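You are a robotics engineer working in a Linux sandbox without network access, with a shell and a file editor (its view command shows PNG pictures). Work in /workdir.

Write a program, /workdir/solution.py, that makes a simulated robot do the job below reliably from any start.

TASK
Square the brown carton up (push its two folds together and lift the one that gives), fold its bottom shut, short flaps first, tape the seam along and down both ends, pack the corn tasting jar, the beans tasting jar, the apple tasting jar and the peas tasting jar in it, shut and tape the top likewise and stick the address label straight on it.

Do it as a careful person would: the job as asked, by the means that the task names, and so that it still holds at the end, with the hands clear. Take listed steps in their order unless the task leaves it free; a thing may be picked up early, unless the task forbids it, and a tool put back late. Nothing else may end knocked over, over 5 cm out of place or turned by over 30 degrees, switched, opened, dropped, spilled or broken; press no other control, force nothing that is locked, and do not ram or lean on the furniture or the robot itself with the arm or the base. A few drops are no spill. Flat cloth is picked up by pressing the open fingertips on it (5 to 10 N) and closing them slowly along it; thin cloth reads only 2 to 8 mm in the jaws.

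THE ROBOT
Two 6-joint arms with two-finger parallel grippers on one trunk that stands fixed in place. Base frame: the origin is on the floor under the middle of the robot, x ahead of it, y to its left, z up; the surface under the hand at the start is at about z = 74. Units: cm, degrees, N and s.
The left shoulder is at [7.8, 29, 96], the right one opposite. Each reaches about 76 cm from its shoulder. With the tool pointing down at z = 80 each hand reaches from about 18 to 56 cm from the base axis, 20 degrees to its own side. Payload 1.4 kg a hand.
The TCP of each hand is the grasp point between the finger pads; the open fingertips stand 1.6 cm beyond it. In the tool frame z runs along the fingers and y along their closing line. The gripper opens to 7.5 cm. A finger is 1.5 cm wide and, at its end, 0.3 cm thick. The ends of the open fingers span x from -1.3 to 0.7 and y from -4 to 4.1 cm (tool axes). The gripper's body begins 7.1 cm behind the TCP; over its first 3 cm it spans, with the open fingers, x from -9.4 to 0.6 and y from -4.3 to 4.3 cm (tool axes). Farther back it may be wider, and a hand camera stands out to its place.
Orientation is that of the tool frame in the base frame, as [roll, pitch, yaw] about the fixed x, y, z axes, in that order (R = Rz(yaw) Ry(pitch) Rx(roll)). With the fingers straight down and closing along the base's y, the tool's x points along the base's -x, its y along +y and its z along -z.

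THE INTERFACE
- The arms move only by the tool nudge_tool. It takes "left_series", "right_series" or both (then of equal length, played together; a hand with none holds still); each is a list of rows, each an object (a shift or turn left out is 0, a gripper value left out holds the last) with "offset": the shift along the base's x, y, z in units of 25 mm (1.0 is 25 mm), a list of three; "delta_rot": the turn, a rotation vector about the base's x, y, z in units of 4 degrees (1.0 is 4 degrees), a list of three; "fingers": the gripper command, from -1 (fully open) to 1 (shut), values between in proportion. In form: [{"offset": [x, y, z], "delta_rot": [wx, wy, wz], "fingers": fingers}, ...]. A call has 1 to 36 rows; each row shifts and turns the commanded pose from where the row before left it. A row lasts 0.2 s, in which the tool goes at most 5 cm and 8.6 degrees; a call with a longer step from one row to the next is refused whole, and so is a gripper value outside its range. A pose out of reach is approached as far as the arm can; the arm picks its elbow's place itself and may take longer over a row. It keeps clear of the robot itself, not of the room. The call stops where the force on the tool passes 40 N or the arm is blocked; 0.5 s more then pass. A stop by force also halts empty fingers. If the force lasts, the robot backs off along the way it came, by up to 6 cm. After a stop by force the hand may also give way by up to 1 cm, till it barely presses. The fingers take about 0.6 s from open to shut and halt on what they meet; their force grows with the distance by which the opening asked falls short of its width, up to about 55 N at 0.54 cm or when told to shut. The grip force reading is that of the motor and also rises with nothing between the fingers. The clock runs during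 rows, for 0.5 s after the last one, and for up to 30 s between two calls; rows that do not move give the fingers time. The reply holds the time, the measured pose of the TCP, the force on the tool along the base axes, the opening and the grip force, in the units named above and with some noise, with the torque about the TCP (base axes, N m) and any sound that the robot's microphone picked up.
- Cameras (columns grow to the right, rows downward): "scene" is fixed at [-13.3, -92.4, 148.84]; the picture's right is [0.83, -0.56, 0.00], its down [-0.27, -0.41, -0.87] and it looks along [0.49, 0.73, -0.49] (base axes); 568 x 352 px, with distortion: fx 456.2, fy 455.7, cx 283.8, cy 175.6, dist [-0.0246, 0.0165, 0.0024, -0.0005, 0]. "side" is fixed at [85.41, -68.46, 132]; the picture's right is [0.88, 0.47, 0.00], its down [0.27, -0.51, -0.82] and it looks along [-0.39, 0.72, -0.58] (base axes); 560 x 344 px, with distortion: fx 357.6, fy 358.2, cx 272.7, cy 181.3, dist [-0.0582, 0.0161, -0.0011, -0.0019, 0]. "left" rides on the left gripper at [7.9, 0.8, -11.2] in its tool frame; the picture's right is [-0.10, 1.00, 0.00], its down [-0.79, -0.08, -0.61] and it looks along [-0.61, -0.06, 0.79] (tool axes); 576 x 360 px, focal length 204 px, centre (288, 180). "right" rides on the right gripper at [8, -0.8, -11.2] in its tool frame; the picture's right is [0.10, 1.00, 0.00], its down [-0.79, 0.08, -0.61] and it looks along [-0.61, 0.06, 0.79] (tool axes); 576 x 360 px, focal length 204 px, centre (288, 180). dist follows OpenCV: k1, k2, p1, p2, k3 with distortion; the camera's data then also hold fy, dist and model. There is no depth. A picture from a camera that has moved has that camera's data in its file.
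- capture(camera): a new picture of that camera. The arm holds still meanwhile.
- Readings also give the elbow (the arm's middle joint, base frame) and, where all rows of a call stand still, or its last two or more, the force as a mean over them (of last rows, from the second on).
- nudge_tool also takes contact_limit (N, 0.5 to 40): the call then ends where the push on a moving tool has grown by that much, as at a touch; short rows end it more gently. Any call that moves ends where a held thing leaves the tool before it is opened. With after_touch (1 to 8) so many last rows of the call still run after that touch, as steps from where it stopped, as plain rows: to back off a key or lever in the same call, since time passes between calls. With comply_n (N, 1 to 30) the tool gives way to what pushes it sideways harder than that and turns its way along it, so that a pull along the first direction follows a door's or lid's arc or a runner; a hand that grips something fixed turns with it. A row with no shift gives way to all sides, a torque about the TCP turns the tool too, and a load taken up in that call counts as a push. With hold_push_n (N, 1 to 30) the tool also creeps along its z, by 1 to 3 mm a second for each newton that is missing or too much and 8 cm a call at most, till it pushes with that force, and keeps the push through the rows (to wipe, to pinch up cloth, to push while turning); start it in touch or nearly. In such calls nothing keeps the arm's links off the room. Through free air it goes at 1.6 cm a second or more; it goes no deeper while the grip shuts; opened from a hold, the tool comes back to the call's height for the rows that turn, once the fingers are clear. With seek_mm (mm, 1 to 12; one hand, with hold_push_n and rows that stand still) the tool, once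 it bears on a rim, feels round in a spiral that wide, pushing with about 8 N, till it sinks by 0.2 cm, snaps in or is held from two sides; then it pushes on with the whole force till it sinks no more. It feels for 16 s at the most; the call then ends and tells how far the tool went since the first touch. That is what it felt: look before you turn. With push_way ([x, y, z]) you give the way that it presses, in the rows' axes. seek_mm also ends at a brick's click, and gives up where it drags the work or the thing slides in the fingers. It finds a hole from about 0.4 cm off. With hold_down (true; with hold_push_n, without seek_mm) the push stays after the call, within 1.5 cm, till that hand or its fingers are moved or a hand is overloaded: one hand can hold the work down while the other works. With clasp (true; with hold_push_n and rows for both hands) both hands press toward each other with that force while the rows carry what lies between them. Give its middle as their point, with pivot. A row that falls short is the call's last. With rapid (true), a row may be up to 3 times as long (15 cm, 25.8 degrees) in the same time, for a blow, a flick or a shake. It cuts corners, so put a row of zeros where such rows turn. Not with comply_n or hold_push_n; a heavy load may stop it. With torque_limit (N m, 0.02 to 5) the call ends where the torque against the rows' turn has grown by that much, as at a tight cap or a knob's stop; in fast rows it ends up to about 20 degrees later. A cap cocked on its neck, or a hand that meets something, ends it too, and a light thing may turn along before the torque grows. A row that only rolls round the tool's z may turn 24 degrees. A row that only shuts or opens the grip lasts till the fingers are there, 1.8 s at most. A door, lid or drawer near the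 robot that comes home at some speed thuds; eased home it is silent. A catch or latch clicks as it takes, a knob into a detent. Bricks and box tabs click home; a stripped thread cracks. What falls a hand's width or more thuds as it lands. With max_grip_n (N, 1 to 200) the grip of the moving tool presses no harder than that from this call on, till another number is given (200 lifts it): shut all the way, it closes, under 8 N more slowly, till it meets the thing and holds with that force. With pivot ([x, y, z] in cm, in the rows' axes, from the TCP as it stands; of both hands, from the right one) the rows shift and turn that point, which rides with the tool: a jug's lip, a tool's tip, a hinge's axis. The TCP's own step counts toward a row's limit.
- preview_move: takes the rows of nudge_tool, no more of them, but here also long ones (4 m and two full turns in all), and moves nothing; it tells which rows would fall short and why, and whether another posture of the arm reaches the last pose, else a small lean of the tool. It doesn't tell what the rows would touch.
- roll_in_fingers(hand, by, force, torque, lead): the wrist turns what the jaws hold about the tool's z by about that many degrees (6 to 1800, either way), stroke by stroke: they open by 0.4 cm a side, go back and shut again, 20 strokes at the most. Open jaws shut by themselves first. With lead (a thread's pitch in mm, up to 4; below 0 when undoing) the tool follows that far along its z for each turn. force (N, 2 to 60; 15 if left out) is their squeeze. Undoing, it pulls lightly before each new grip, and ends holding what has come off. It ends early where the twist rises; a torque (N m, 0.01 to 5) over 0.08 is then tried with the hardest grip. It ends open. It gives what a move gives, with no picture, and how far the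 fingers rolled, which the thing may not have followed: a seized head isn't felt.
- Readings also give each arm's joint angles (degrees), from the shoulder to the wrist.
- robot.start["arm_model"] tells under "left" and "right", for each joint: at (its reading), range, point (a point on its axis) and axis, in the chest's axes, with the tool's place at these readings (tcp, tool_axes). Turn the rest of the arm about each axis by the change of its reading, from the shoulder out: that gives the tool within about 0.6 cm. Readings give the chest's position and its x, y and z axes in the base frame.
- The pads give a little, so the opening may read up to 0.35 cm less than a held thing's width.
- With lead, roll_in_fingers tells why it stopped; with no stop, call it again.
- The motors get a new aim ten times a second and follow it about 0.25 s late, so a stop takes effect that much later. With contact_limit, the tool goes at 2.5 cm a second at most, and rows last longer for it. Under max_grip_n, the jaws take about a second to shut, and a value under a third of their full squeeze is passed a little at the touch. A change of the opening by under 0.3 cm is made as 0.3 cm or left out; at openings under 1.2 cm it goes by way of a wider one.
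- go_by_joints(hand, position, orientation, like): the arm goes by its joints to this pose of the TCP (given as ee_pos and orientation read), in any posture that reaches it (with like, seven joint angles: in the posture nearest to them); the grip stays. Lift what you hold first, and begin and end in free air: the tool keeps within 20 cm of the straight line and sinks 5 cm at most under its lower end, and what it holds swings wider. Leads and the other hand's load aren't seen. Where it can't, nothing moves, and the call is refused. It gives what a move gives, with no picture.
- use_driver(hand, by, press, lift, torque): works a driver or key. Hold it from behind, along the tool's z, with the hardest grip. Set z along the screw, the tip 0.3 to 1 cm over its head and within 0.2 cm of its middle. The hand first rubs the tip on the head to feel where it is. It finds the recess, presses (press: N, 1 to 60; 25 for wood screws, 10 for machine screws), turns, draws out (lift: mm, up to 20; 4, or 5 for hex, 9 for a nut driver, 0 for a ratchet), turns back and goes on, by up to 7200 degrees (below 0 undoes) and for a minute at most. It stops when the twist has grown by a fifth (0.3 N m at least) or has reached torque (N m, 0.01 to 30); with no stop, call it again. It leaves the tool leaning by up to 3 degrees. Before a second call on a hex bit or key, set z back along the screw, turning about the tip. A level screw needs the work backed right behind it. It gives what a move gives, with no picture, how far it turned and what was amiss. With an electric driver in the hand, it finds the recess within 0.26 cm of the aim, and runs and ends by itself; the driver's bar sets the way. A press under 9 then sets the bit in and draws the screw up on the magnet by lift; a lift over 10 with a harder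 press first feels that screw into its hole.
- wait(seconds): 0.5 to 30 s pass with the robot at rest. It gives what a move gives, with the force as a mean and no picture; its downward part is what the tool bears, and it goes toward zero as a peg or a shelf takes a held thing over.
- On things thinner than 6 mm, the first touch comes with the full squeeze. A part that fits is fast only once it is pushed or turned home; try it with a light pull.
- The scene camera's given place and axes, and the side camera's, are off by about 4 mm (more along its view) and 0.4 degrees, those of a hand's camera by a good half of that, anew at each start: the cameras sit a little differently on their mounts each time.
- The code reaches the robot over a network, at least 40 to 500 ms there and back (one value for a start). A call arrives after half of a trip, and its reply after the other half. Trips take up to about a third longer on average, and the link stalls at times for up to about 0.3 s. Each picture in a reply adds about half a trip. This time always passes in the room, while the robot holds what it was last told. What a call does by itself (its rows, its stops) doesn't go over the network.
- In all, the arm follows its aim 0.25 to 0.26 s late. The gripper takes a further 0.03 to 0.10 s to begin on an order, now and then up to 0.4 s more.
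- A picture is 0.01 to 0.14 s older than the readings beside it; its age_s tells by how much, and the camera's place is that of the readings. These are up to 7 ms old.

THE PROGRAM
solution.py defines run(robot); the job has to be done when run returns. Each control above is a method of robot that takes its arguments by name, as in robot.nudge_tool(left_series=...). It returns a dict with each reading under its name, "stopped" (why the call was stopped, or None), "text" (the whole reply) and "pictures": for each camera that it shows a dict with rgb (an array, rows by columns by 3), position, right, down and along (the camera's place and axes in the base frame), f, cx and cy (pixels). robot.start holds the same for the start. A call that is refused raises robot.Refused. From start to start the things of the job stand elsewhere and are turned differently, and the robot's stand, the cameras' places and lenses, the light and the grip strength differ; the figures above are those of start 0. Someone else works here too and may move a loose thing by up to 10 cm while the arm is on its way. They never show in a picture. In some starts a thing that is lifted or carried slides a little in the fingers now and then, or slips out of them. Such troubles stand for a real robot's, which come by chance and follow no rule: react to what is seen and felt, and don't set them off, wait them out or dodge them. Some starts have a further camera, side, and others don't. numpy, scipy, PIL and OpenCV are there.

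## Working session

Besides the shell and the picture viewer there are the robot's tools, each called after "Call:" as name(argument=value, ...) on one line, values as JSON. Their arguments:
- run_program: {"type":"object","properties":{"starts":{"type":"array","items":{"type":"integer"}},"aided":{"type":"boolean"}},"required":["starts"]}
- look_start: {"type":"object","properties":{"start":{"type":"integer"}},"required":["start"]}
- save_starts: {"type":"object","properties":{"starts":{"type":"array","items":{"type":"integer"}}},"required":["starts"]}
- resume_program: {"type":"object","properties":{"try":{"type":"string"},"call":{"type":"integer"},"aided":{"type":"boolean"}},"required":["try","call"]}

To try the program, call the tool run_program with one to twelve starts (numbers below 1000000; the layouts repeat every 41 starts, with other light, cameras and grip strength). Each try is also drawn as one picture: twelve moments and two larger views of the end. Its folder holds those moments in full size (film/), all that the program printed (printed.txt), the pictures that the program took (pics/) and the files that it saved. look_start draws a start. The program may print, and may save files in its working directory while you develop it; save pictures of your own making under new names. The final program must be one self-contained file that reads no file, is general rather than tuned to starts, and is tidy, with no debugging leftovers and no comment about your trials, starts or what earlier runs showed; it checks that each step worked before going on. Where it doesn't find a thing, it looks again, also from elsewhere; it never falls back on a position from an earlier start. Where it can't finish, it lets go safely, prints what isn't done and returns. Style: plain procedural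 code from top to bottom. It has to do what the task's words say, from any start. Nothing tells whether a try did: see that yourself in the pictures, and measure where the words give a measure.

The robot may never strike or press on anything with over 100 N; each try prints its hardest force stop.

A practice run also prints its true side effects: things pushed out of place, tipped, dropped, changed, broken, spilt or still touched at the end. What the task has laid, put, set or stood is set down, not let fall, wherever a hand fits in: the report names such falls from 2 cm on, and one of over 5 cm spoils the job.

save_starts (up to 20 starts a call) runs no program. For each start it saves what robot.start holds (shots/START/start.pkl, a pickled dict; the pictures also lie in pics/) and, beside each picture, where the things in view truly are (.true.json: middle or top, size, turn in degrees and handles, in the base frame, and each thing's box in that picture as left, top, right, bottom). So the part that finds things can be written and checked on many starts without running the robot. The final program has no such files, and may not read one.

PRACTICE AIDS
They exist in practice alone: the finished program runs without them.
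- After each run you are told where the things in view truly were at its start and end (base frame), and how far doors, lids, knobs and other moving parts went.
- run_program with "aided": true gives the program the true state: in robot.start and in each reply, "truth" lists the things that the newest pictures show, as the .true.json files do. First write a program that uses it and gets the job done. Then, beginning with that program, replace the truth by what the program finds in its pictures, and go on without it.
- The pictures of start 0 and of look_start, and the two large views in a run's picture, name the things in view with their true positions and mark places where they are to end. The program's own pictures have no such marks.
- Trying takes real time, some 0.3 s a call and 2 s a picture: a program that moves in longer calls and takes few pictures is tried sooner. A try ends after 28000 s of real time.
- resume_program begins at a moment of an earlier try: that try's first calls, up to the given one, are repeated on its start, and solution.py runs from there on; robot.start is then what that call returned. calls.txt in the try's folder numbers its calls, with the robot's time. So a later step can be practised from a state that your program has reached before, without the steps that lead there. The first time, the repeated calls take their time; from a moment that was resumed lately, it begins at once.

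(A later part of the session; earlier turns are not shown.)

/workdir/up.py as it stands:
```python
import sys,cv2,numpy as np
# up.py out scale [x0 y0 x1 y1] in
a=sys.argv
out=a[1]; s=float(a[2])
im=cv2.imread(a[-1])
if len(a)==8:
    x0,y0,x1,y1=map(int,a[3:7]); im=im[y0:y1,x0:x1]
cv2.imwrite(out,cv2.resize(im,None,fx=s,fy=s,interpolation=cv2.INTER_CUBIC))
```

View /workdir/tmp/a.png

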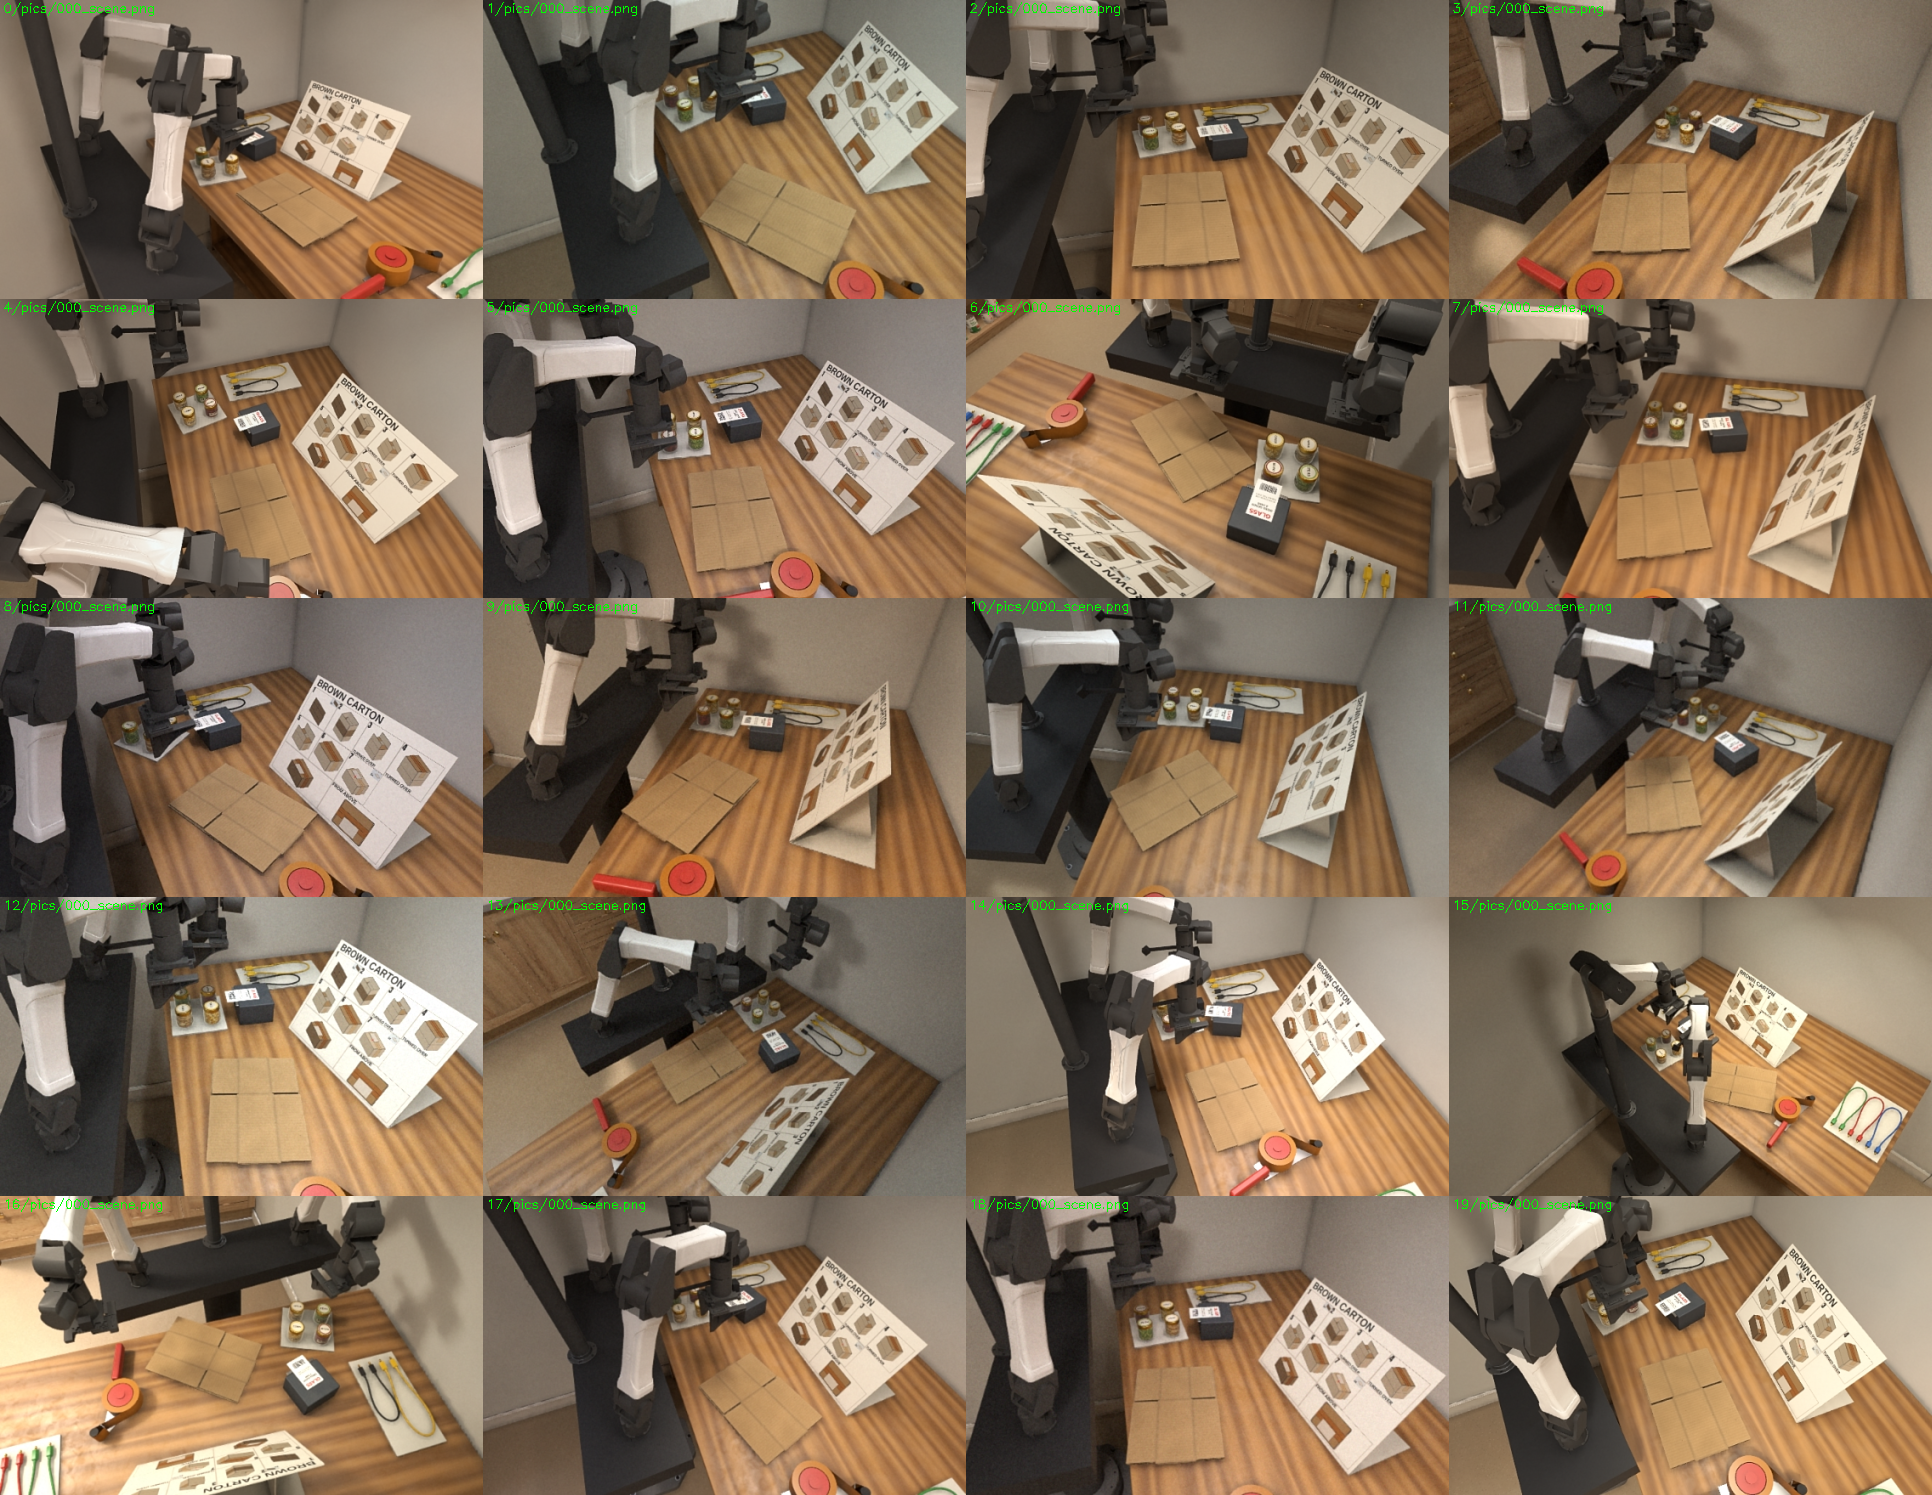

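View /workdir/tmp/b.png

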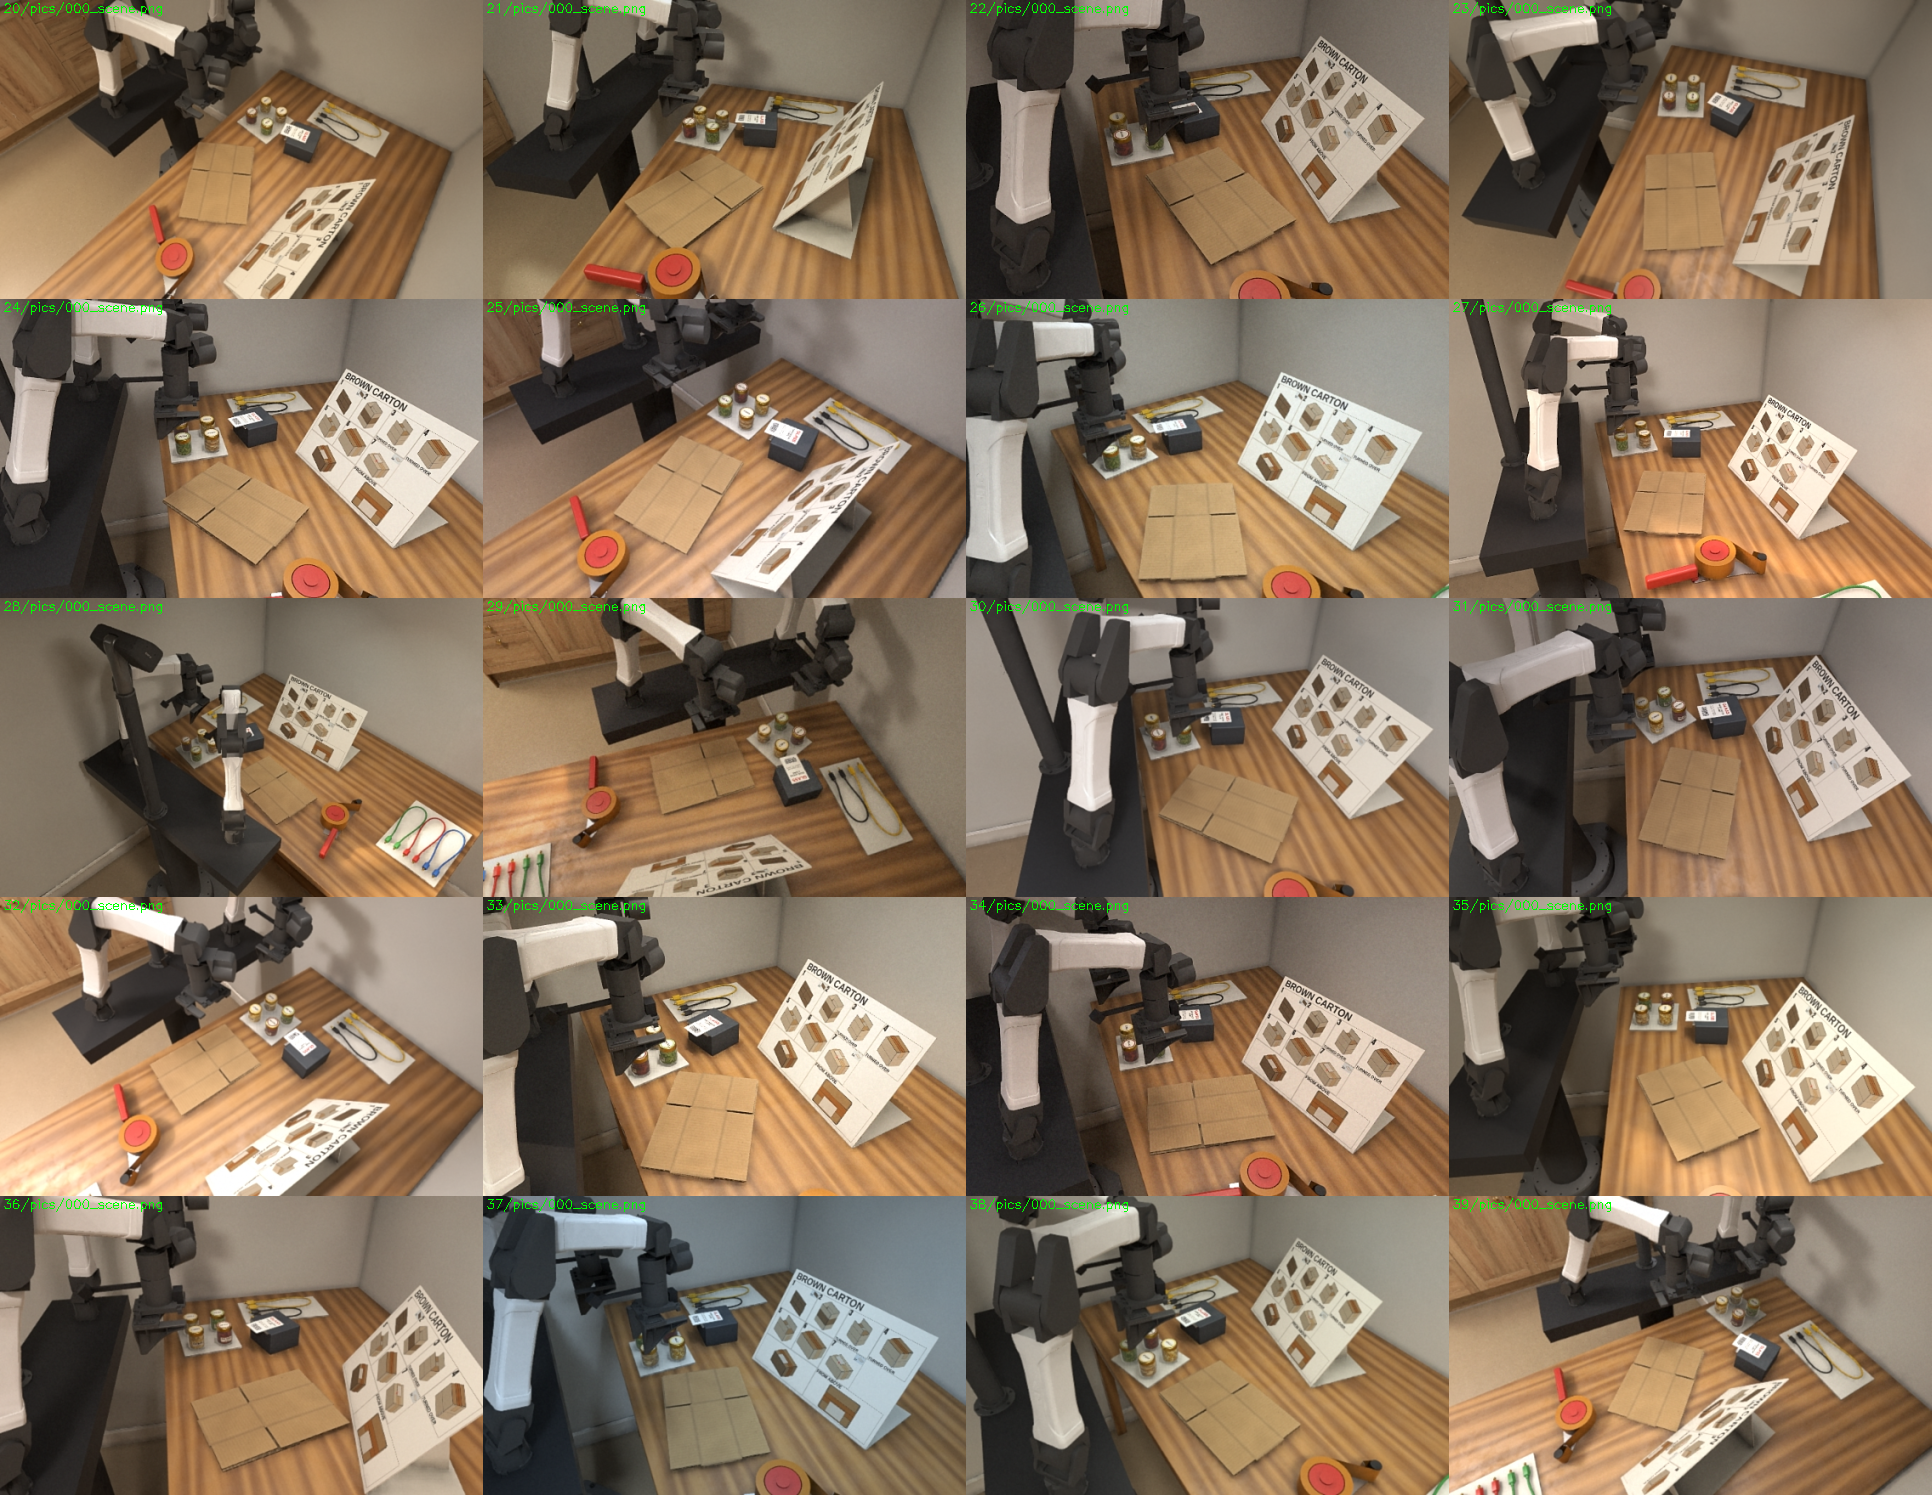

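```bash
cd /workdir; python3 up.py tmp/a.png 5 310 70 565 310 shots/12/pics/000_scene.png; python3 up.py tmp/a.png 4.5 320 40 568 310 shots/12/pics/000_scene.png; cat > tr.py <<'E'
import json,glob,pickle,numpy as np
def truth(i):
    T={}
    for f in glob.glob(f'shots/{i}/pics/*.true.json'):
        for t in json.load(open(f))['things']: T[t['name']]=t
    return T
if __name__=='__main__':
    names=set()
    for i in range(40):
        T=truth(i); names|=set(T)
        d=pickle.load(open(f'shots/{i}/start.pkl','rb'))
        g=lambda n:(T[n].get('centre'),T[n].get('yaw')) if n in T else None
        lw=T.get('brown carton left wall'); bw=T.get('brown carton back wall')
        print(i,'in',T['brown carton inside']['top'],T['brown carton inside']['yaw'],T['brown carton inside']['size'],'lab',g('address label'),'board',g('tasting jar board'),[g(n) for n in T if 'tape' in n], d['left_ee_pos'],d['right_ee_pos'],d['chest position'][2],list(d['pictures'])[3:])
    print(names)
E
python3 tr.py
```

```text
0 in [49.9, -12.7, 81.1] -87.0 [17.8, 12.3] lab ([60.7, 15.8, 81.5], -85.0) board ([44.7, 13.0, 74.4], 75.0) [] [29.99, 14.67, 99.09] [32.09, -9.2, 96.03] 95.98 ['side']
1 in [32.1, -30.0, 81.1] -58.0 [17.8, 12.3] lab ([52.2, 4.5, 81.5], -99.0) board ([36.0, 15.5, 74.4], -171.0) [] [25.75, 9.34, 99.89] [29.64, -15.36, 99.53] 96.0 ['side']
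2 in [42.3, -4.9, 81.1] -93.0 [17.8, 12.3] lab ([57.9, 15.4, 81.5], -86.0) board ([42.1, 23.7, 74.4], -170.0) [] [32.75, 29.08, 96.02] [27.28, -1.25, 96.06] 95.98 ['side']
3 in [31.0, -17.9, 81.1] -67.0 [17.8, 12.3] lab ([49.4, 12.1, 81.5], -108.0) board ([33.9, 10.9, 74.4], 91.0) [] [31.22, 11.78, 99.28] [26.21, -7.81, 98.34] 96.01 ['side']
4 in [45.4, -8.5, 81.1] -89.0 [17.8, 12.3] lab ([55.8, 15.9, 81.5], -82.0) board ([39.0, 31.8, 74.4], 13.0) [([44.4, -42.5, 76.9], 17.0)] [28.86, 27.14, 102.02] [30.13, -39.09, 95.74] 95.99 ['side']
5 in [49.8, -16.5, 81.1] -101.0 [17.8, 12.3] lab ([63.7, 8.4, 81.5], -93.0) board ([47.3, 10.1, 74.4], -102.0) [] [25.45, 9.67, 101.09] [30.58, -13.42, 95.93] 96.01 ['side']
6 in [32.8, -1.0, 81.1] -128.0 [17.8, 12.3] lab ([46.5, 16.1, 81.5], -91.0) board ([31.4, 19.3, 74.4], 11.0) [] [32.22, 28.48, 101.2] [26.94, -4.73, 96.01] 96.01 ['side']
7 in [36.7, -8.9, 81.1] -77.0 [17.8, 12.3] lab ([56.2, 12.6, 81.5], -79.0) board ([39.6, 17.6, 74.4], -91.0) [] [34.58, 18.92, 96.05] [26.66, -6.15, 96.03] 95.99 ['side']
8 in [43.7, -13.0, 81.1] -66.0 [17.8, 12.3] lab ([53.3, 15.3, 81.5], -88.0) board ([36.8, 23.3, 74.4], 125.0) [] [36.81, 21.86, 96.04] [32.13, -8.68, 96.06] 96.0 ['side']
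9 in [35.9, -7.3, 81.1] -117.0 [17.8, 12.3] lab ([51.4, 14.8, 81.5], -93.0) board ([36.9, 25.2, 74.4], -100.0) [] [27.46, 18.79, 101.56] [27.3, -0.5, 95.96] 96.0 ['side']
10 in [47.1, -10.5, 81.1] -142.0 [17.8, 12.3] lab ([56.2, 12.1, 81.5], -97.0) board ([42.8, 20.7, 74.4], 179.0) [] [28.89, 16.83, 100.98] [31.96, -10.0, 96.02] 95.98 ['side']
11 in [31.0, -15.4, 81.1] -53.0 [17.8, 12.3] lab ([51.1, 8.4, 81.5], -113.0) board ([32.1, 20.7, 74.4], -95.0) [] [34.4, 19.27, 96.02] [32.04, -9.46, 96.03] 96.0 ['side']
12 in [43.7, -13.0, 81.1] -100.0 [17.8, 12.3] lab ([49.9, 17.0, 81.5], -91.0) board ([35.6, 18.5, 74.4], 90.0) [] [35.56, 17.26, 95.9] [26.61, -6.39, 100.88] 96.01 ['side']
13 in [28.4, 1.1, 81.1] -92.0 [17.8, 12.3] lab ([45.7, 21.6, 81.5], -101.0) board ([26.1, 31.4, 74.4], -96.0) [] [28.03, 36.96, 99.92] [27.25, 1.17, 96.06] 96.0 ['side']
14 in [37.7, -15.6, 81.1] -87.0 [17.8, 12.3] lab ([48.8, 13.6, 81.5], -113.0) board ([33.7, 20.7, 74.4], -88.0) [] [33.93, 20.25, 95.93] [26.95, -5.07, 95.91] 96.0 ['side']
15 in [36.5, -15.4, 81.1] -58.0 [17.8, 12.3] lab ([47.0, 18.4, 81.5], -91.0) board ([31.7, 19.4, 74.4], 82.0) [] [33.03, 21.32, 95.99] [26.66, -5.98, 100.18] 96.0 ['side']
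16 in [37.4, -9.3, 81.1] -132.0 [17.8, 12.3] lab ([55.2, 8.6, 81.5], -78.0) board ([37.4, 19.9, 74.4], 63.0) [([38.7, -44.3, 76.9], -15.0)] [35.99, 21.8, 96.0] [28.41, -42.48, 95.77] 96.01 ['side']
17 in [35.4, -24.6, 81.1] -74.0 [17.8, 12.3] lab ([51.6, 8.3, 81.5], -75.0) board ([33.9, 17.7, 74.4], 86.0) [] [30.08, 14.39, 99.36] [32.08, -9.63, 95.9] 96.0 ['side']
18 in [33.8, -16.7, 81.1] -101.0 [17.8, 12.3] lab ([53.3, 8.3, 81.5], -100.0) board ([37.6, 12.8, 74.4], -180.0) [] [31.11, 12.12, 99.53] [26.14, -8.23, 102.02] 96.01 ['side']
19 in [34.3, -24.1, 81.1] -99.0 [17.8, 12.3] lab ([47.4, -0.9, 81.5], -83.0) board ([31.3, 12.9, 74.4], 7.0) [] [32.59, 7.72, 95.91] [24.94, -11.06, 102.02] 96.0 ['side']
20 in [44.8, -21.6, 81.1] -60.0 [17.8, 12.3] lab ([64.9, 4.7, 81.5], -81.0) board ([49.6, 8.3, 74.4], -99.0) [] [31.83, 10.18, 96.01] [35.24, -17.78, 96.02] 95.99 ['side']
21 in [44.8, -22.8, 81.1] -123.0 [17.8, 12.3] lab ([54.8, 2.1, 81.5], -86.0) board ([39.3, 0.8, 74.4], -99.0) [] [32.12, 9.0, 95.93] [34.8, -18.69, 95.92] 95.98 ['side']
22 in [41.1, -8.4, 81.1] -80.0 [17.8, 12.3] lab ([47.7, 14.5, 81.5], -87.0) board ([33.9, 14.6, 74.4], -94.0) [] [35.03, 18.55, 95.9] [31.99, -9.93, 95.94] 96.0 ['side']
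23 in [41.8, -17.4, 81.1] -77.0 [17.8, 12.3] lab ([55.9, 11.5, 81.5], -114.0) board ([39.7, 17.4, 74.4], -83.0) [] [28.24, 17.76, 100.45] [25.95, -8.38, 99.74] 95.99 ['side']
24 in [41.7, -14.7, 81.1] -49.0 [17.8, 12.3] lab ([57.2, 14.6, 81.5], -74.0) board ([40.7, 12.9, 74.4], -175.0) [] [33.31, 21.16, 96.02] [32.29, -8.59, 96.03] 95.99 ['side']
25 in [44.9, -12.7, 81.1] -67.0 [17.8, 12.3] lab ([57.6, 15.1, 81.5], -68.0) board ([39.1, 15.4, 74.4], -169.0) [] [30.01, 14.58, 101.89] [32.49, -7.83, 95.96] 96.01 ['side']
26 in [45.4, -6.0, 81.1] -117.0 [17.8, 12.3] lab ([56.7, 23.0, 81.5], -101.0) board ([40.0, 24.8, 74.4], -171.0) [] [30.6, 25.06, 95.89] [27.29, -1.39, 95.95] 95.99 ['side']
27 in [40.7, -11.7, 81.1] -109.0 [17.8, 12.3] lab ([52.4, 11.5, 81.5], -105.0) board ([35.8, 20.9, 74.4], -180.0) [] [29.2, 16.29, 98.46] [26.17, -7.86, 98.72] 95.99 ['side']
28 in [38.4, -14.1, 81.1] -103.0 [17.8, 12.3] lab ([53.0, 6.2, 81.5], -121.0) board ([37.0, 18.9, 74.4], 168.0) [] [28.74, 17.15, 101.39] [26.88, -5.29, 98.32] 95.99 ['side']
29 in [33.3, -9.4, 81.1] -95.0 [17.8, 12.3] lab ([51.6, 10.8, 81.5], -97.0) board ([36.0, 15.4, 74.4], 106.0) [] [31.95, 23.3, 96.9] [31.38, -11.13, 96.96] 95.99 ['side']
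30 in [31.7, -14.2, 81.1] -40.0 [17.8, 12.3] lab ([43.2, 17.4, 81.5], -99.0) board ([27.1, 18.7, 74.4], -82.0) [] [31.83, 23.46, 101.53] [27.17, -3.38, 96.02] 96.0 ['side']
31 in [47.9, -4.6, 81.1] -115.0 [17.8, 12.3] lab ([60.8, 13.4, 81.5], -90.0) board ([44.2, 20.7, 74.4], 25.0) [] [34.34, 19.16, 96.06] [26.88, -5.05, 98.46] 95.98 ['side']
32 in [36.8, -6.9, 81.1] -97.0 [17.8, 12.3] lab ([58.7, 13.3, 81.5], -95.0) board ([41.7, 17.6, 74.4], -1.0) [] [32.55, 22.52, 98.28] [32.36, -8.68, 96.03] 96.0 ['side']
33 in [44.7, 1.9, 81.1] -119.0 [17.8, 12.3] lab ([53.5, 23.1, 81.5], -69.0) board ([36.1, 22.1, 74.4], -76.0) [] [28.33, 27.48, 100.0] [26.98, -4.61, 98.25] 96.0 ['side']
34 in [41.4, -31.6, 81.1] -17.0 [17.8, 12.3] lab ([58.6, 5.7, 81.5], -110.0) board ([42.0, 3.6, 74.4], -101.0) [] [32.2, 8.8, 96.03] [35.78, -21.93, 96.03] 96.01 ['side']
35 in [46.4, -16.9, 81.1] -70.0 [17.8, 12.3] lab ([57.9, 9.7, 81.5], -97.0) board ([42.1, 21.7, 74.4], 84.0) [] [29.51, 15.57, 99.46] [26.5, -6.64, 100.81] 96.01 ['side']
36 in [47.2, -12.8, 81.1] 15.0 [17.8, 12.3] lab ([58.7, 23.4, 81.5], -69.0) board ([41.3, 29.7, 74.4], 8.0) [] [30.23, 25.29, 101.71] [26.95, -3.67, 96.01] 96.01 ['side']
37 in [46.9, -19.0, 81.1] -106.0 [17.8, 12.3] lab ([62.8, 5.0, 81.5], -99.0) board ([46.1, 3.0, 74.4], 85.0) [] [26.67, 6.16, 95.93] [35.66, -17.11, 95.89] 95.98 ['side']
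38 in [41.5, -13.9, 81.1] -81.0 [17.8, 12.3] lab ([54.0, 13.7, 81.5], -83.0) board ([36.2, 8.5, 74.4], 108.0) [] [31.58, 10.7, 95.95] [25.39, -10.0, 101.85] 95.99 ['side']
39 in [35.2, -11.1, 81.1] -41.0 [17.8, 12.3] lab ([47.1, 18.7, 81.5], -60.0) board ([26.3, 26.4, 74.4], 16.0) [] [30.12, 25.47, 100.6] [27.33, -0.32, 96.02] 96.0 ['side']
{'brown carton front bottom flap', 'black hose plug', 'yellow hose plug', 'corn tasting jar', 'brown carton inside', 'brown carton right bottom flap', 'tasting jar board', 'apple tasting jar', 'brown carton front top flap', 'red tape gun', 'label feeder', 'brown carton left bottom flap', 'brown carton back wall', 'brown carton left wall', 'brown carton back bottom flap', 'beans tasting jar', 'brown carton', 'brown carton right top flap', 'peas tasting jar', 'address label', 'brown carton right wall', 'brown carton left top flap', 'brown carton back top flap'}
```

View /workdir/tmp/a.png

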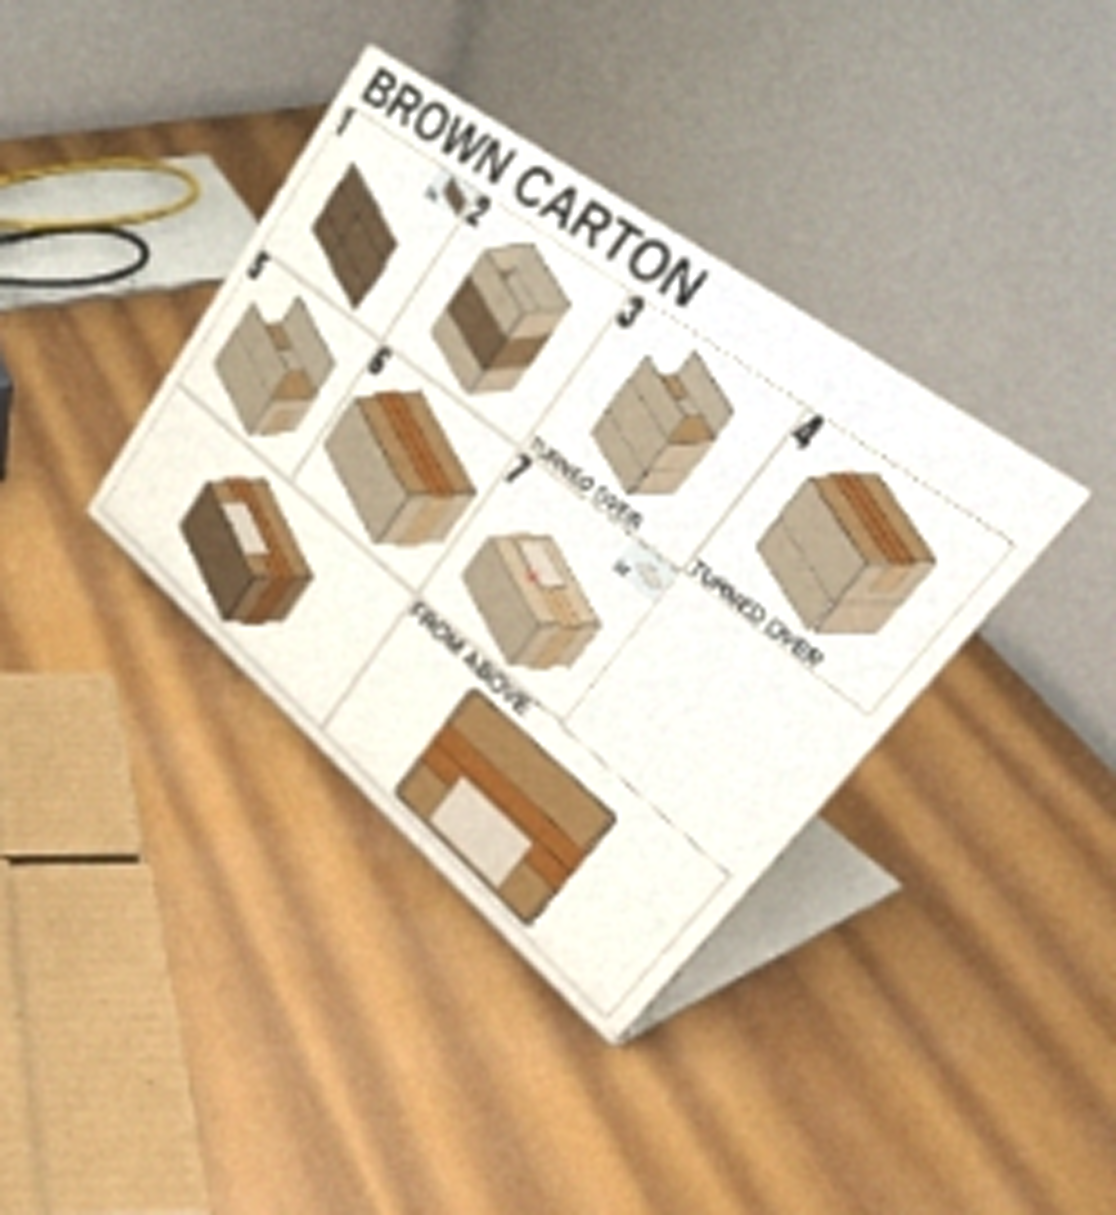

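```bash
cd /workdir; python3 -c "
from tr import *
for i in [4,16]:
    T=truth(i)
    for n,t in sorted(T.items()):
        t.pop('box',None); print(t)
    print()
for i in range(40):
    T=truth(i)
    for n in ['brown carton','label feeder']:
        if n in T and i<14: print(i,T[n])
"
```

```text
{'name': 'address label', 'centre': [55.8, 15.9, 81.5], 'size': [6.0, 10.0, 0.0], 'yaw': -82.0, 'tilt': 0, 'foot_top_z': [81.4, 81.6]}
{'name': 'apple tasting jar', 'centre': [33.7, 34.9, 77.9], 'size': [5.2, 5.2, 6.2], 'yaw': 13.0, 'tilt': 0, 'foot_top_z': [74.8, 81.0]}
{'name': 'beans tasting jar', 'centre': [44.4, 28.6, 77.9], 'size': [5.2, 5.2, 6.2], 'yaw': 13.0, 'tilt': 0, 'foot_top_z': [74.8, 81.0]}
{'name': 'black hose plug', 'centre': [56.6, 39.6, 75.6], 'size': [1.6, 1.8, 4.0], 'yaw': 37.0, 'tilt': 90, 'foot_top_z': [74.8, 76.4]}
{'name': 'brown carton back bottom flap', 'centre': [41.6, -22.1, 75.0], 'handles': [[39.0, -25.2, 75.0]], 'moves': 'turns', 'axis': [0.02, -1.0, 0.0], 'pivot': [45.0, -22.0, 75.0], 'now': 0.0, 'shut_open': [90.0, 0.0]}
{'name': 'brown carton back top flap', 'centre': [57.6, -21.8, 75.0], 'handles': [[60.2, -21.8, 75.0]], 'moves': 'turns', 'axis': [-0.02, 1.0, 0.0], 'pivot': [54.1, -21.9, 75.0], 'now': 0.0, 'shut_open': [90.0, 0.0]}
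{'name': 'brown carton back wall', 'centre': [49.6, -22.0, 75.0], 'moves': 'turns', 'axis': [-1.0, -0.02, 0.0], 'pivot': [49.7, -31.5, 74.8], 'now': 178.0, 'shut_open': [90.0, 0.0]}
{'name': 'brown carton front bottom flap', 'centre': [41.3, -8.6, 74.2], 'handles': [[38.7, -5.6, 74.2]], 'moves': 'turns', 'axis': [-0.02, 1.0, 0.0], 'pivot': [44.8, -8.5, 74.2], 'now': 0.0, 'shut_open': [90.0, 0.0]}
{'name': 'brown carton inside', 'top': [45.4, -8.5, 81.1], 'size': [17.8, 12.3], 'yaw': -89.0}
{'name': 'brown carton left bottom flap', 'centre': [41.7, -5.8, 74.8], 'handles': [[39.1, -8.0, 74.9]], 'moves': 'turns', 'axis': [0.02, -1.0, 0.03], 'pivot': [45.1, -5.8, 74.8], 'now': 0.0, 'shut_open': [90.0, 0.0]}
{'name': 'corn tasting jar', 'centre': [35.6, 26.6, 77.9], 'size': [5.2, 5.2, 6.2], 'yaw': 13.0, 'tilt': 0, 'foot_top_z': [74.8, 81.0]}
{'name': 'label feeder', 'centre': [59.1, 16.3, 77.7], 'size': [12.0, 11.8, 7.5], 'yaw': -82.0, 'tilt': 0, 'foot_top_z': [74.0, 81.5]}
{'name': 'peas tasting jar', 'centre': [42.4, 37.0, 77.9], 'size': [5.2, 5.2, 6.2], 'yaw': 13.0, 'tilt': 0, 'foot_top_z': [74.8, 81.0]}
{'name': 'red tape gun', 'centre': [44.4, -42.5, 76.9], 'size': [30.7, 12.5, 5.8], 'yaw': 17.0, 'tilt': 0, 'foot_top_z': [74.0, 79.8], 'handles': [[36.0, -46.9, 76.9]]}
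{'name': 'tasting jar board', 'centre': [39.0, 31.8, 74.4], 'size': [18.0, 17.0, 0.8], 'yaw': 13.0, 'tilt': 0, 'foot_top_z': [74.0, 74.8]}

{'name': 'address label', 'centre': [55.2, 8.6, 81.5], 'size': [6.0, 10.0, 0.0], 'yaw': -78.0, 'tilt': 0, 'foot_top_z': [81.4, 81.6]}
{'name': 'apple tasting jar', 'centre': [31.5, 17.8, 77.9], 'size': [5.2, 5.2, 6.2], 'yaw': 63.0, 'tilt': 0, 'foot_top_z': [74.8, 81.0]}
{'name': 'beans tasting jar', 'centre': [43.2, 22.0, 77.9], 'size': [5.2, 5.2, 6.2], 'yaw': 63.0, 'tilt': 0, 'foot_top_z': [74.8, 81.0]}
{'name': 'black hose plug', 'centre': [58.5, 28.2, 75.6], 'size': [1.6, 1.8, 4.0], 'yaw': -42.0, 'tilt': 90, 'foot_top_z': [74.8, 76.4]}
{'name': 'brown carton', 'centre': [40.3, -11.9, 74.2], 'size': [19.0, 9.1, 0.4], 'yaw': -132.0, 'tilt': 0, 'foot_top_z': [74.0, 74.3]}
{'name': 'brown carton back top flap', 'centre': [37.4, -27.3, 75.0], 'handles': [[39.3, -29.0, 75.0]], 'moves': 'turns', 'axis': [0.66, 0.75, 0.0], 'pivot': [34.8, -25.0, 75.0], 'now': 0.0, 'shut_open': [90.0, 0.0]}
{'name': 'brown carton back wall', 'centre': [31.4, -22.0, 75.0], 'moves': 'turns', 'axis': [-0.75, 0.66, 0.0], 'pivot': [25.1, -29.1, 74.8], 'now': 178.0, 'shut_open': [90.0, 0.0]}
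{'name': 'brown carton inside', 'top': [37.4, -9.3, 81.1], 'size': [17.8, 12.3], 'yaw': -132.0}
{'name': 'brown carton right bottom flap', 'centre': [23.8, -19.0, 74.4], 'handles': [[23.3, -15.7, 74.3]], 'moves': 'turns', 'axis': [0.66, 0.75, -0.03], 'pivot': [26.4, -21.3, 74.4], 'now': -0.0, 'shut_open': [90.0, 0.0]}
{'name': 'brown carton right top flap', 'centre': [35.2, -29.1, 74.4], 'handles': [[37.2, -30.8, 74.4]], 'moves': 'turns', 'axis': [-0.66, -0.75, 0.03], 'pivot': [32.7, -26.8, 74.4], 'now': -0.0, 'shut_open': [90.0, 0.0]}
{'name': 'brown carton right wall', 'centre': [29.5, -24.1, 74.4], 'moves': 'turns', 'axis': [-0.75, 0.66, 0.0], 'pivot': [34.0, -19.0, 74.3], 'now': 2.0, 'shut_open': [90.0, 0.0]}
{'name': 'corn tasting jar', 'centre': [39.2, 13.9, 77.9], 'size': [5.2, 5.2, 6.2], 'yaw': 63.0, 'tilt': 0, 'foot_top_z': [74.8, 81.0]}
{'name': 'label feeder', 'centre': [58.4, 9.3, 77.7], 'size': [12.0, 11.8, 7.5], 'yaw': -78.0, 'tilt': 0, 'foot_top_z': [74.0, 81.5]}
{'name': 'peas tasting jar', 'centre': [35.5, 25.8, 77.9], 'size': [5.2, 5.2, 6.2], 'yaw': 63.0, 'tilt': 0, 'foot_top_z': [74.8, 81.0]}
{'name': 'red tape gun', 'centre': [38.7, -44.3, 76.9], 'size': [30.7, 12.5, 5.8], 'yaw': -15.0, 'tilt': 0, 'foot_top_z': [74.0, 79.8], 'handles': [[29.2, -43.6, 76.9]]}
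{'name': 'tasting jar board', 'centre': [37.4, 19.9, 74.4], 'size': [18.0, 17.0, 0.8], 'yaw': 63.0, 'tilt': 0, 'foot_top_z': [74.0, 74.8]}

1 {'name': 'brown carton', 'centre': [35.4, -27.9, 74.2], 'size': [19.0, 9.1, 0.4], 'yaw': -58.0, 'tilt': 0, 'foot_top_z': [74.0, 74.3], 'box': [106, 120, 159, 154]}
1 {'name': 'label feeder', 'centre': [55.5, 4.0, 77.7], 'size': [12.0, 11.8, 7.5], 'yaw': -99.0, 'tilt': 0, 'foot_top_z': [74.0, 81.5], 'box': [256, 192, 311, 246]}
2 {'name': 'brown carton', 'centre': [46.3, -5.1, 74.2], 'size': [19.0, 9.1, 0.4], 'yaw': -93.0, 'tilt': 0, 'foot_top_z': [74.0, 74.3], 'box': [103, 154, 191, 191]}
3 {'name': 'brown carton', 'centre': [34.7, -16.3, 74.2], 'size': [19.0, 9.1, 0.4], 'yaw': -67.0, 'tilt': 0, 'foot_top_z': [74.0, 74.3], 'box': [143, 78, 189, 127]}
3 {'name': 'label feeder', 'centre': [52.5, 11.1, 77.7], 'size': [12.0, 11.8, 7.5], 'yaw': -108.0, 'tilt': 0, 'foot_top_z': [74.0, 81.5], 'box': [262, 165, 330, 230]}
4 {'name': 'label feeder', 'centre': [59.1, 16.3, 77.7], 'size': [12.0, 11.8, 7.5], 'yaw': -82.0, 'tilt': 0, 'foot_top_z': [74.0, 81.5], 'box': [239, 202, 283, 262]}
6 {'name': 'brown carton', 'centre': [36.0, -3.4, 74.2], 'size': [19.0, 9.1, 0.4], 'yaw': -128.0, 'tilt': 0, 'foot_top_z': [74.0, 74.3], 'box': [90, 83, 177, 162]}
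7 {'name': 'brown carton', 'centre': [40.6, -8.0, 74.2], 'size': [19.0, 9.1, 0.4], 'yaw': -77.0, 'tilt': 0, 'foot_top_z': [74.0, 74.3], 'box': [171, 99, 205, 149]}
8 {'name': 'brown carton', 'centre': [47.3, -11.3, 74.2], 'size': [19.0, 9.1, 0.4], 'yaw': -66.0, 'tilt': 0, 'foot_top_z': [74.0, 74.3], 'box': [131, 111, 176, 155]}
8 {'name': 'label feeder', 'centre': [56.6, 15.4, 77.7], 'size': [12.0, 11.8, 7.5], 'yaw': -88.0, 'tilt': 0, 'foot_top_z': [74.0, 81.5], 'box': [241, 165, 297, 231]}
11 {'name': 'brown carton', 'centre': [34.2, -13.0, 74.2], 'size': [19.0, 9.1, 0.4], 'yaw': -53.0, 'tilt': 0, 'foot_top_z': [74.0, 74.3], 'box': [62, 20, 135, 140]}
12 {'name': 'brown carton', 'centre': [47.7, -13.6, 74.2], 'size': [19.0, 9.1, 0.4], 'yaw': -100.0, 'tilt': 0, 'foot_top_z': [74.0, 74.3], 'box': [104, 161, 193, 202]}
12 {'name': 'label feeder', 'centre': [53.2, 17.0, 77.7], 'size': [12.0, 11.8, 7.5], 'yaw': -91.0, 'tilt': 0, 'foot_top_z': [74.0, 81.5], 'box': [257, 167, 329, 239]}
13 {'name': 'brown carton', 'centre': [32.4, 1.0, 74.2], 'size': [19.0, 9.1, 0.4], 'yaw': -92.0, 'tilt': 0, 'foot_top_z': [74.0, 74.3], 'box': [136, 106, 162, 152]}
```

```bash
cd /workdir; cat > solution.py <<'E'
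import numpy as np, os, sys, time
from scipy.spatial.transform import Rotation as Rot

def pose(r,h):
    return np.array(r[h+'_ee_pos']), Rot.from_euler('xyz', r[h+'_orientation'], degrees=True)

def run(robot):
    print(os.getcwd(), os.listdir('.'), [m for m in dir(robot) if not m.startswith('_')])
    r=robot.start
    print(r.get('truth'))
    t=time.time()
    rows=[{'offset':[0,-1.0,0.2]}]*13
    r=robot.nudge_tool(right_series=rows)
    print(time.time()-t, r['text'], list(r.keys()), list(r['pictures']))
    for k in range(3):
        t=time.time()
        r=robot.nudge_tool(right_series=[{'offset':[0,0,0]}]*2)
        print(time.time()-t, r['clock'], r['right_ee_pos'], r['right_orientation'], r['right_force'])
    t=time.time()
    r=robot.capture(camera='right')
    print(time.time()-t, r['text'], list(r.keys()), r.get('truth'))
    r=robot.preview_move(right_series=[{'offset':[20,0,0]}])
    print(r)
    r=robot.nudge_tool(right_series=[{'offset':[0.4,-0.3,-0.4]}]*10)
    print(r['text'])
    r=robot.capture(camera='right')
    r=robot.capture(camera='scene')
E
```

```text
(no output)
```

Call:
run_program(starts=[0], aided=true)

```text
start 0: the program ran to its end; ended at 10 s after 9 calls; force stops 0; side effects: none; picture: runs/003_start0/film.png
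truly, at the start (base frame, cm): corn tasting jar middle [47.7, 7.6, 77.9], turned 75.0 degrees; brown carton inside top [49.9, -12.7, 81.1], turned -87.0 degrees; beans tasting jar middle [50.0, 16.2, 77.9], turned 75.0 degrees; apple tasting jar middle [39.4, 9.8, 77.9], turned 75.0 degrees; peas tasting jar middle [41.7, 18.5, 77.9], turned 75.0 degrees; address label middle [60.7, 15.8, 81.5], turned -85.0 degrees; brown carton left bottom flap middle [46.2, -10.1, 74.8], turned to 0.0 degrees (shut 90.0, open 0.0); brown carton front bottom flap middle [45.9, -12.9, 74.2], turned to 0.0 degrees (shut 90.0, open 0.0); tasting jar board middle [44.7, 13.0, 74.4], turned 75.0 degrees; brown carton left wall middle [53.8, -9.7, 74.8], turned to 2.0 degrees (shut 90.0, open 0.0); brown carton back bottom flap middle [46.5, -26.3, 75.0], turned to 0.0 degrees (shut 90.0, open 0.0); brown carton right bottom flap middle [47.0, -29.1, 74.4], turned to -0.0 degrees (shut 90.0, open 0.0); brown carton back wall middle [54.5, -26.0, 75.0], turned to 178.0 degrees (shut 90.0, open 0.0); brown carton left top flap middle [61.4, -9.4, 74.8], turned to 0.0 degrees (shut 90.0, open 0.0); brown carton right wall middle [54.6, -28.8, 74.4], turned to 2.0 degrees (shut 90.0, open 0.0); brown carton front top flap middle [61.9, -12.2, 74.2], turned to 0.0 degrees (shut 90.0, open 0.0)
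truly, at the end (base frame, cm): corn tasting jar middle [47.7, 7.6, 77.9], turned 75.0 degrees; brown carton inside top [49.9, -12.7, 81.1], turned -87.0 degrees; beans tasting jar middle [50.0, 16.2, 77.9], turned 75.0 degrees; apple tasting jar middle [39.4, 9.8, 77.9], turned 75.0 degrees; peas tasting jar middle [41.7, 18.5, 77.9], turned 75.0 degrees; address label middle [60.7, 15.8, 81.5], turned -85.0 degrees; red tape gun middle [52.7, -54.3, 76.9], turned -1.0 degrees; brown carton right bottom flap middle [47.0, -29.1, 74.4], turned to -0.0 degrees (shut 90.0, open 0.0); tasting jar board middle [44.7, 13.0, 74.4], turned 75.0 degrees; brown carton back bottom flap middle [46.5, -26.3, 75.0], turned to 0.0 degrees (shut 90.0, open 0.0); brown carton right wall middle [54.6, -28.8, 74.4], turned to 2.0 degrees (shut 90.0, open 0.0); brown carton back wall middle [54.5, -26.0, 75.0], turned to 178.0 degrees (shut 90.0, open 0.0); green hose plug middle [63.9, -64.7, 75.6], turned 14.0 degrees; green hose plug middle [63.8, -68.5, 75.6], turned -10.0 degrees; brown carton right top flap middle [62.2, -28.4, 74.4], turned to -0.0 degrees (shut 90.0, open 0.0); brown carton back top flap middle [62.5, -25.6, 75.0], turned to 0.0 degrees (shut 90.0, open 0.0)
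truly, parts that move: brown carton left bottom flap turns from 90 (shut) to 0 (open) degrees: 0 at the start, 0 to 0 on the way, 0 at the end; brown carton front bottom flap turns from 90 (shut) to 0 (open) degrees: 0 at the start, 0 to 0 on the way, 0 at the end; brown carton left wall turns from 90 (shut) to 0 (open) degrees: 2 at the start, 2 to 2 on the way, 2 at the end; brown carton back bottom flap turns from 90 (shut) to 0 (open) degrees: 0 at the start, 0 to 0 on the way, 0 at the end; brown carton right bottom flap turns from 90 (shut) to 0 (open) degrees: -0 at the start, -0 to -0 on the way, -0 at the end; brown carton back wall turns from 90 (shut) to 0 (open) degrees: 178 at the start, 178 to 178 on the way, 178 at the end; brown carton left top flap turns from 90 (shut) to 0 (open) degrees: 0 at the start, 0 to 0 on the way, 0 at the end; brown carton right wall turns from 90 (shut) to 0 (open) degrees: 2 at the start, 2 to 2 on the way, 2 at the end
': 'brown carton right bottom flap', 'centre': [47.0, -29.1, 74.4], 'handles': [[44.3, -27.0, 74.3]], 'moves': 'turns', 'axis': [-0.04, 1.0, -0.03], 'pivot': [50.4, -28.9, 74.4], 'now': -0.0, 'shut_open': [90.0, 0.0]}, {'name': 'brown carton back bottom flap', 'centre': [46.5, -26.3, 75.0], 'handles': [[44.0, -29.5, 75.0]], 'moves': 'turns', 'axis': [0.04, -1.0, 0.0], 'pivot': [49.9, -26.2, 75.0], 'now': 0.0, 'shut_open': [90.0, 0.0]}, {'name': 'red tape gun', 'centre': [52.7, -54.3, 76.9], 'size': [30.7, 12.5, 5.8], 'yaw': -1.0, 'tilt': 0, 'foot_top_z': [74.0, 79.8], 'handles': [[43.3, -55.8, 76.9]]}, {'name': 'brown carton right wall', 'centre': [54.6, -28.8, 74.4], 'moves': 'turns', 'axis': [-1.0, -0.04, 0.0], 'pivot': [54.3, -22.0, 74.3], 'now': 2.0, 'shut_open': [90.0, 0.0]}, {'name': 'brown carton left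 bottom flap', 'centre': [46.2, -10.1, 74.8], 'handles': [[43.7, -12.3, 74.9]], 'moves': 'turns', 'axis': [0.04, -1.0, 0.03], 'pivot': [49.6, -9.9, 74.8], 'now': 0.0, 'shut_open': [90.0, 0.0]}, {'name': 'brown carton back wall', 'centre': [54.5, -26.0, 75.0], 'moves': 'turns', 'axis': [-1.0, -0.04, 0.0], 'pivot': [54.9, -35.5, 74.8], 'now': 178.0, 'shut_open': [90.0, 0.0]}, {'name': 'label feeder', 'centre': [64.0, 16.1, 77.7], 'size': [12.0, 11.8, 7.5], 'yaw': -85.0, 'tilt': 0, 'foot_top_z': [74.0, 81.5]}, {'name': 'brown carton front bottom flap', 'centre': [45.9, -12.9, 74.2], 'handles': [[43.2, -9.9, 74.2]], 'moves': 'turns', 'axis': [-0.04, 1.0, 0.0], 'pivot': [49.3, -12.7, 74.2], 'now': 0.0, 'shut_open': [90.0, 0.0]}, {'name': 'brown carton left wall', 'centre': [53.8, -9.7, 74.8], 'moves': 'turns', 'axis': [-1.0, -0.04, 0.0], 'pivot': [54.1, -16.5, 74.9], 'now': 2.0, 'shut_open': [90.0, 0.0]}], 'pictures': {}}
clock: 9.4
left_ee_pos: [29.99, 14.66, 99.09]
left_orientation: [-179.8, 0.0, 179.8]
left_force: [-0.6, 0.4, -0.3]
left_wrist_torque: [-0.04, 0.02, -0.01]
left_grip_width: 7.51
left_grip_force: 0.0
left_joint angles: [28.3, 11.0, 0.0, 90.1, 78.9, 89.8, 28.1]
left_elbow: [12.19, 26.7, 121.92]
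right_ee_pos: [41.91, -49.13, 92.6]
right_orientation: [180.0, -0.2, 180.0]
right_force: [-3.6, 0.9, -1.6]
right_wrist_torque: [0.0, -0.01, -0.04]
right_grip_width: 7.51
right_grip_force: 0.1
right_joint angles: [-25.3, 41.6, 0.0, 60.2, 78.4, 90.1, -25.4]
right_elbow: [23.59, -38.39, 115.79]
right joints allow a turn about the tool's z of: [150.0, -90.0]
chest position: [0.01, -0.0, 95.98]
chest axes: [[1.0, 0.0, 0.0], [0.0, 1.0, 0.0], [0.0, 0.0, 1.0]]
```

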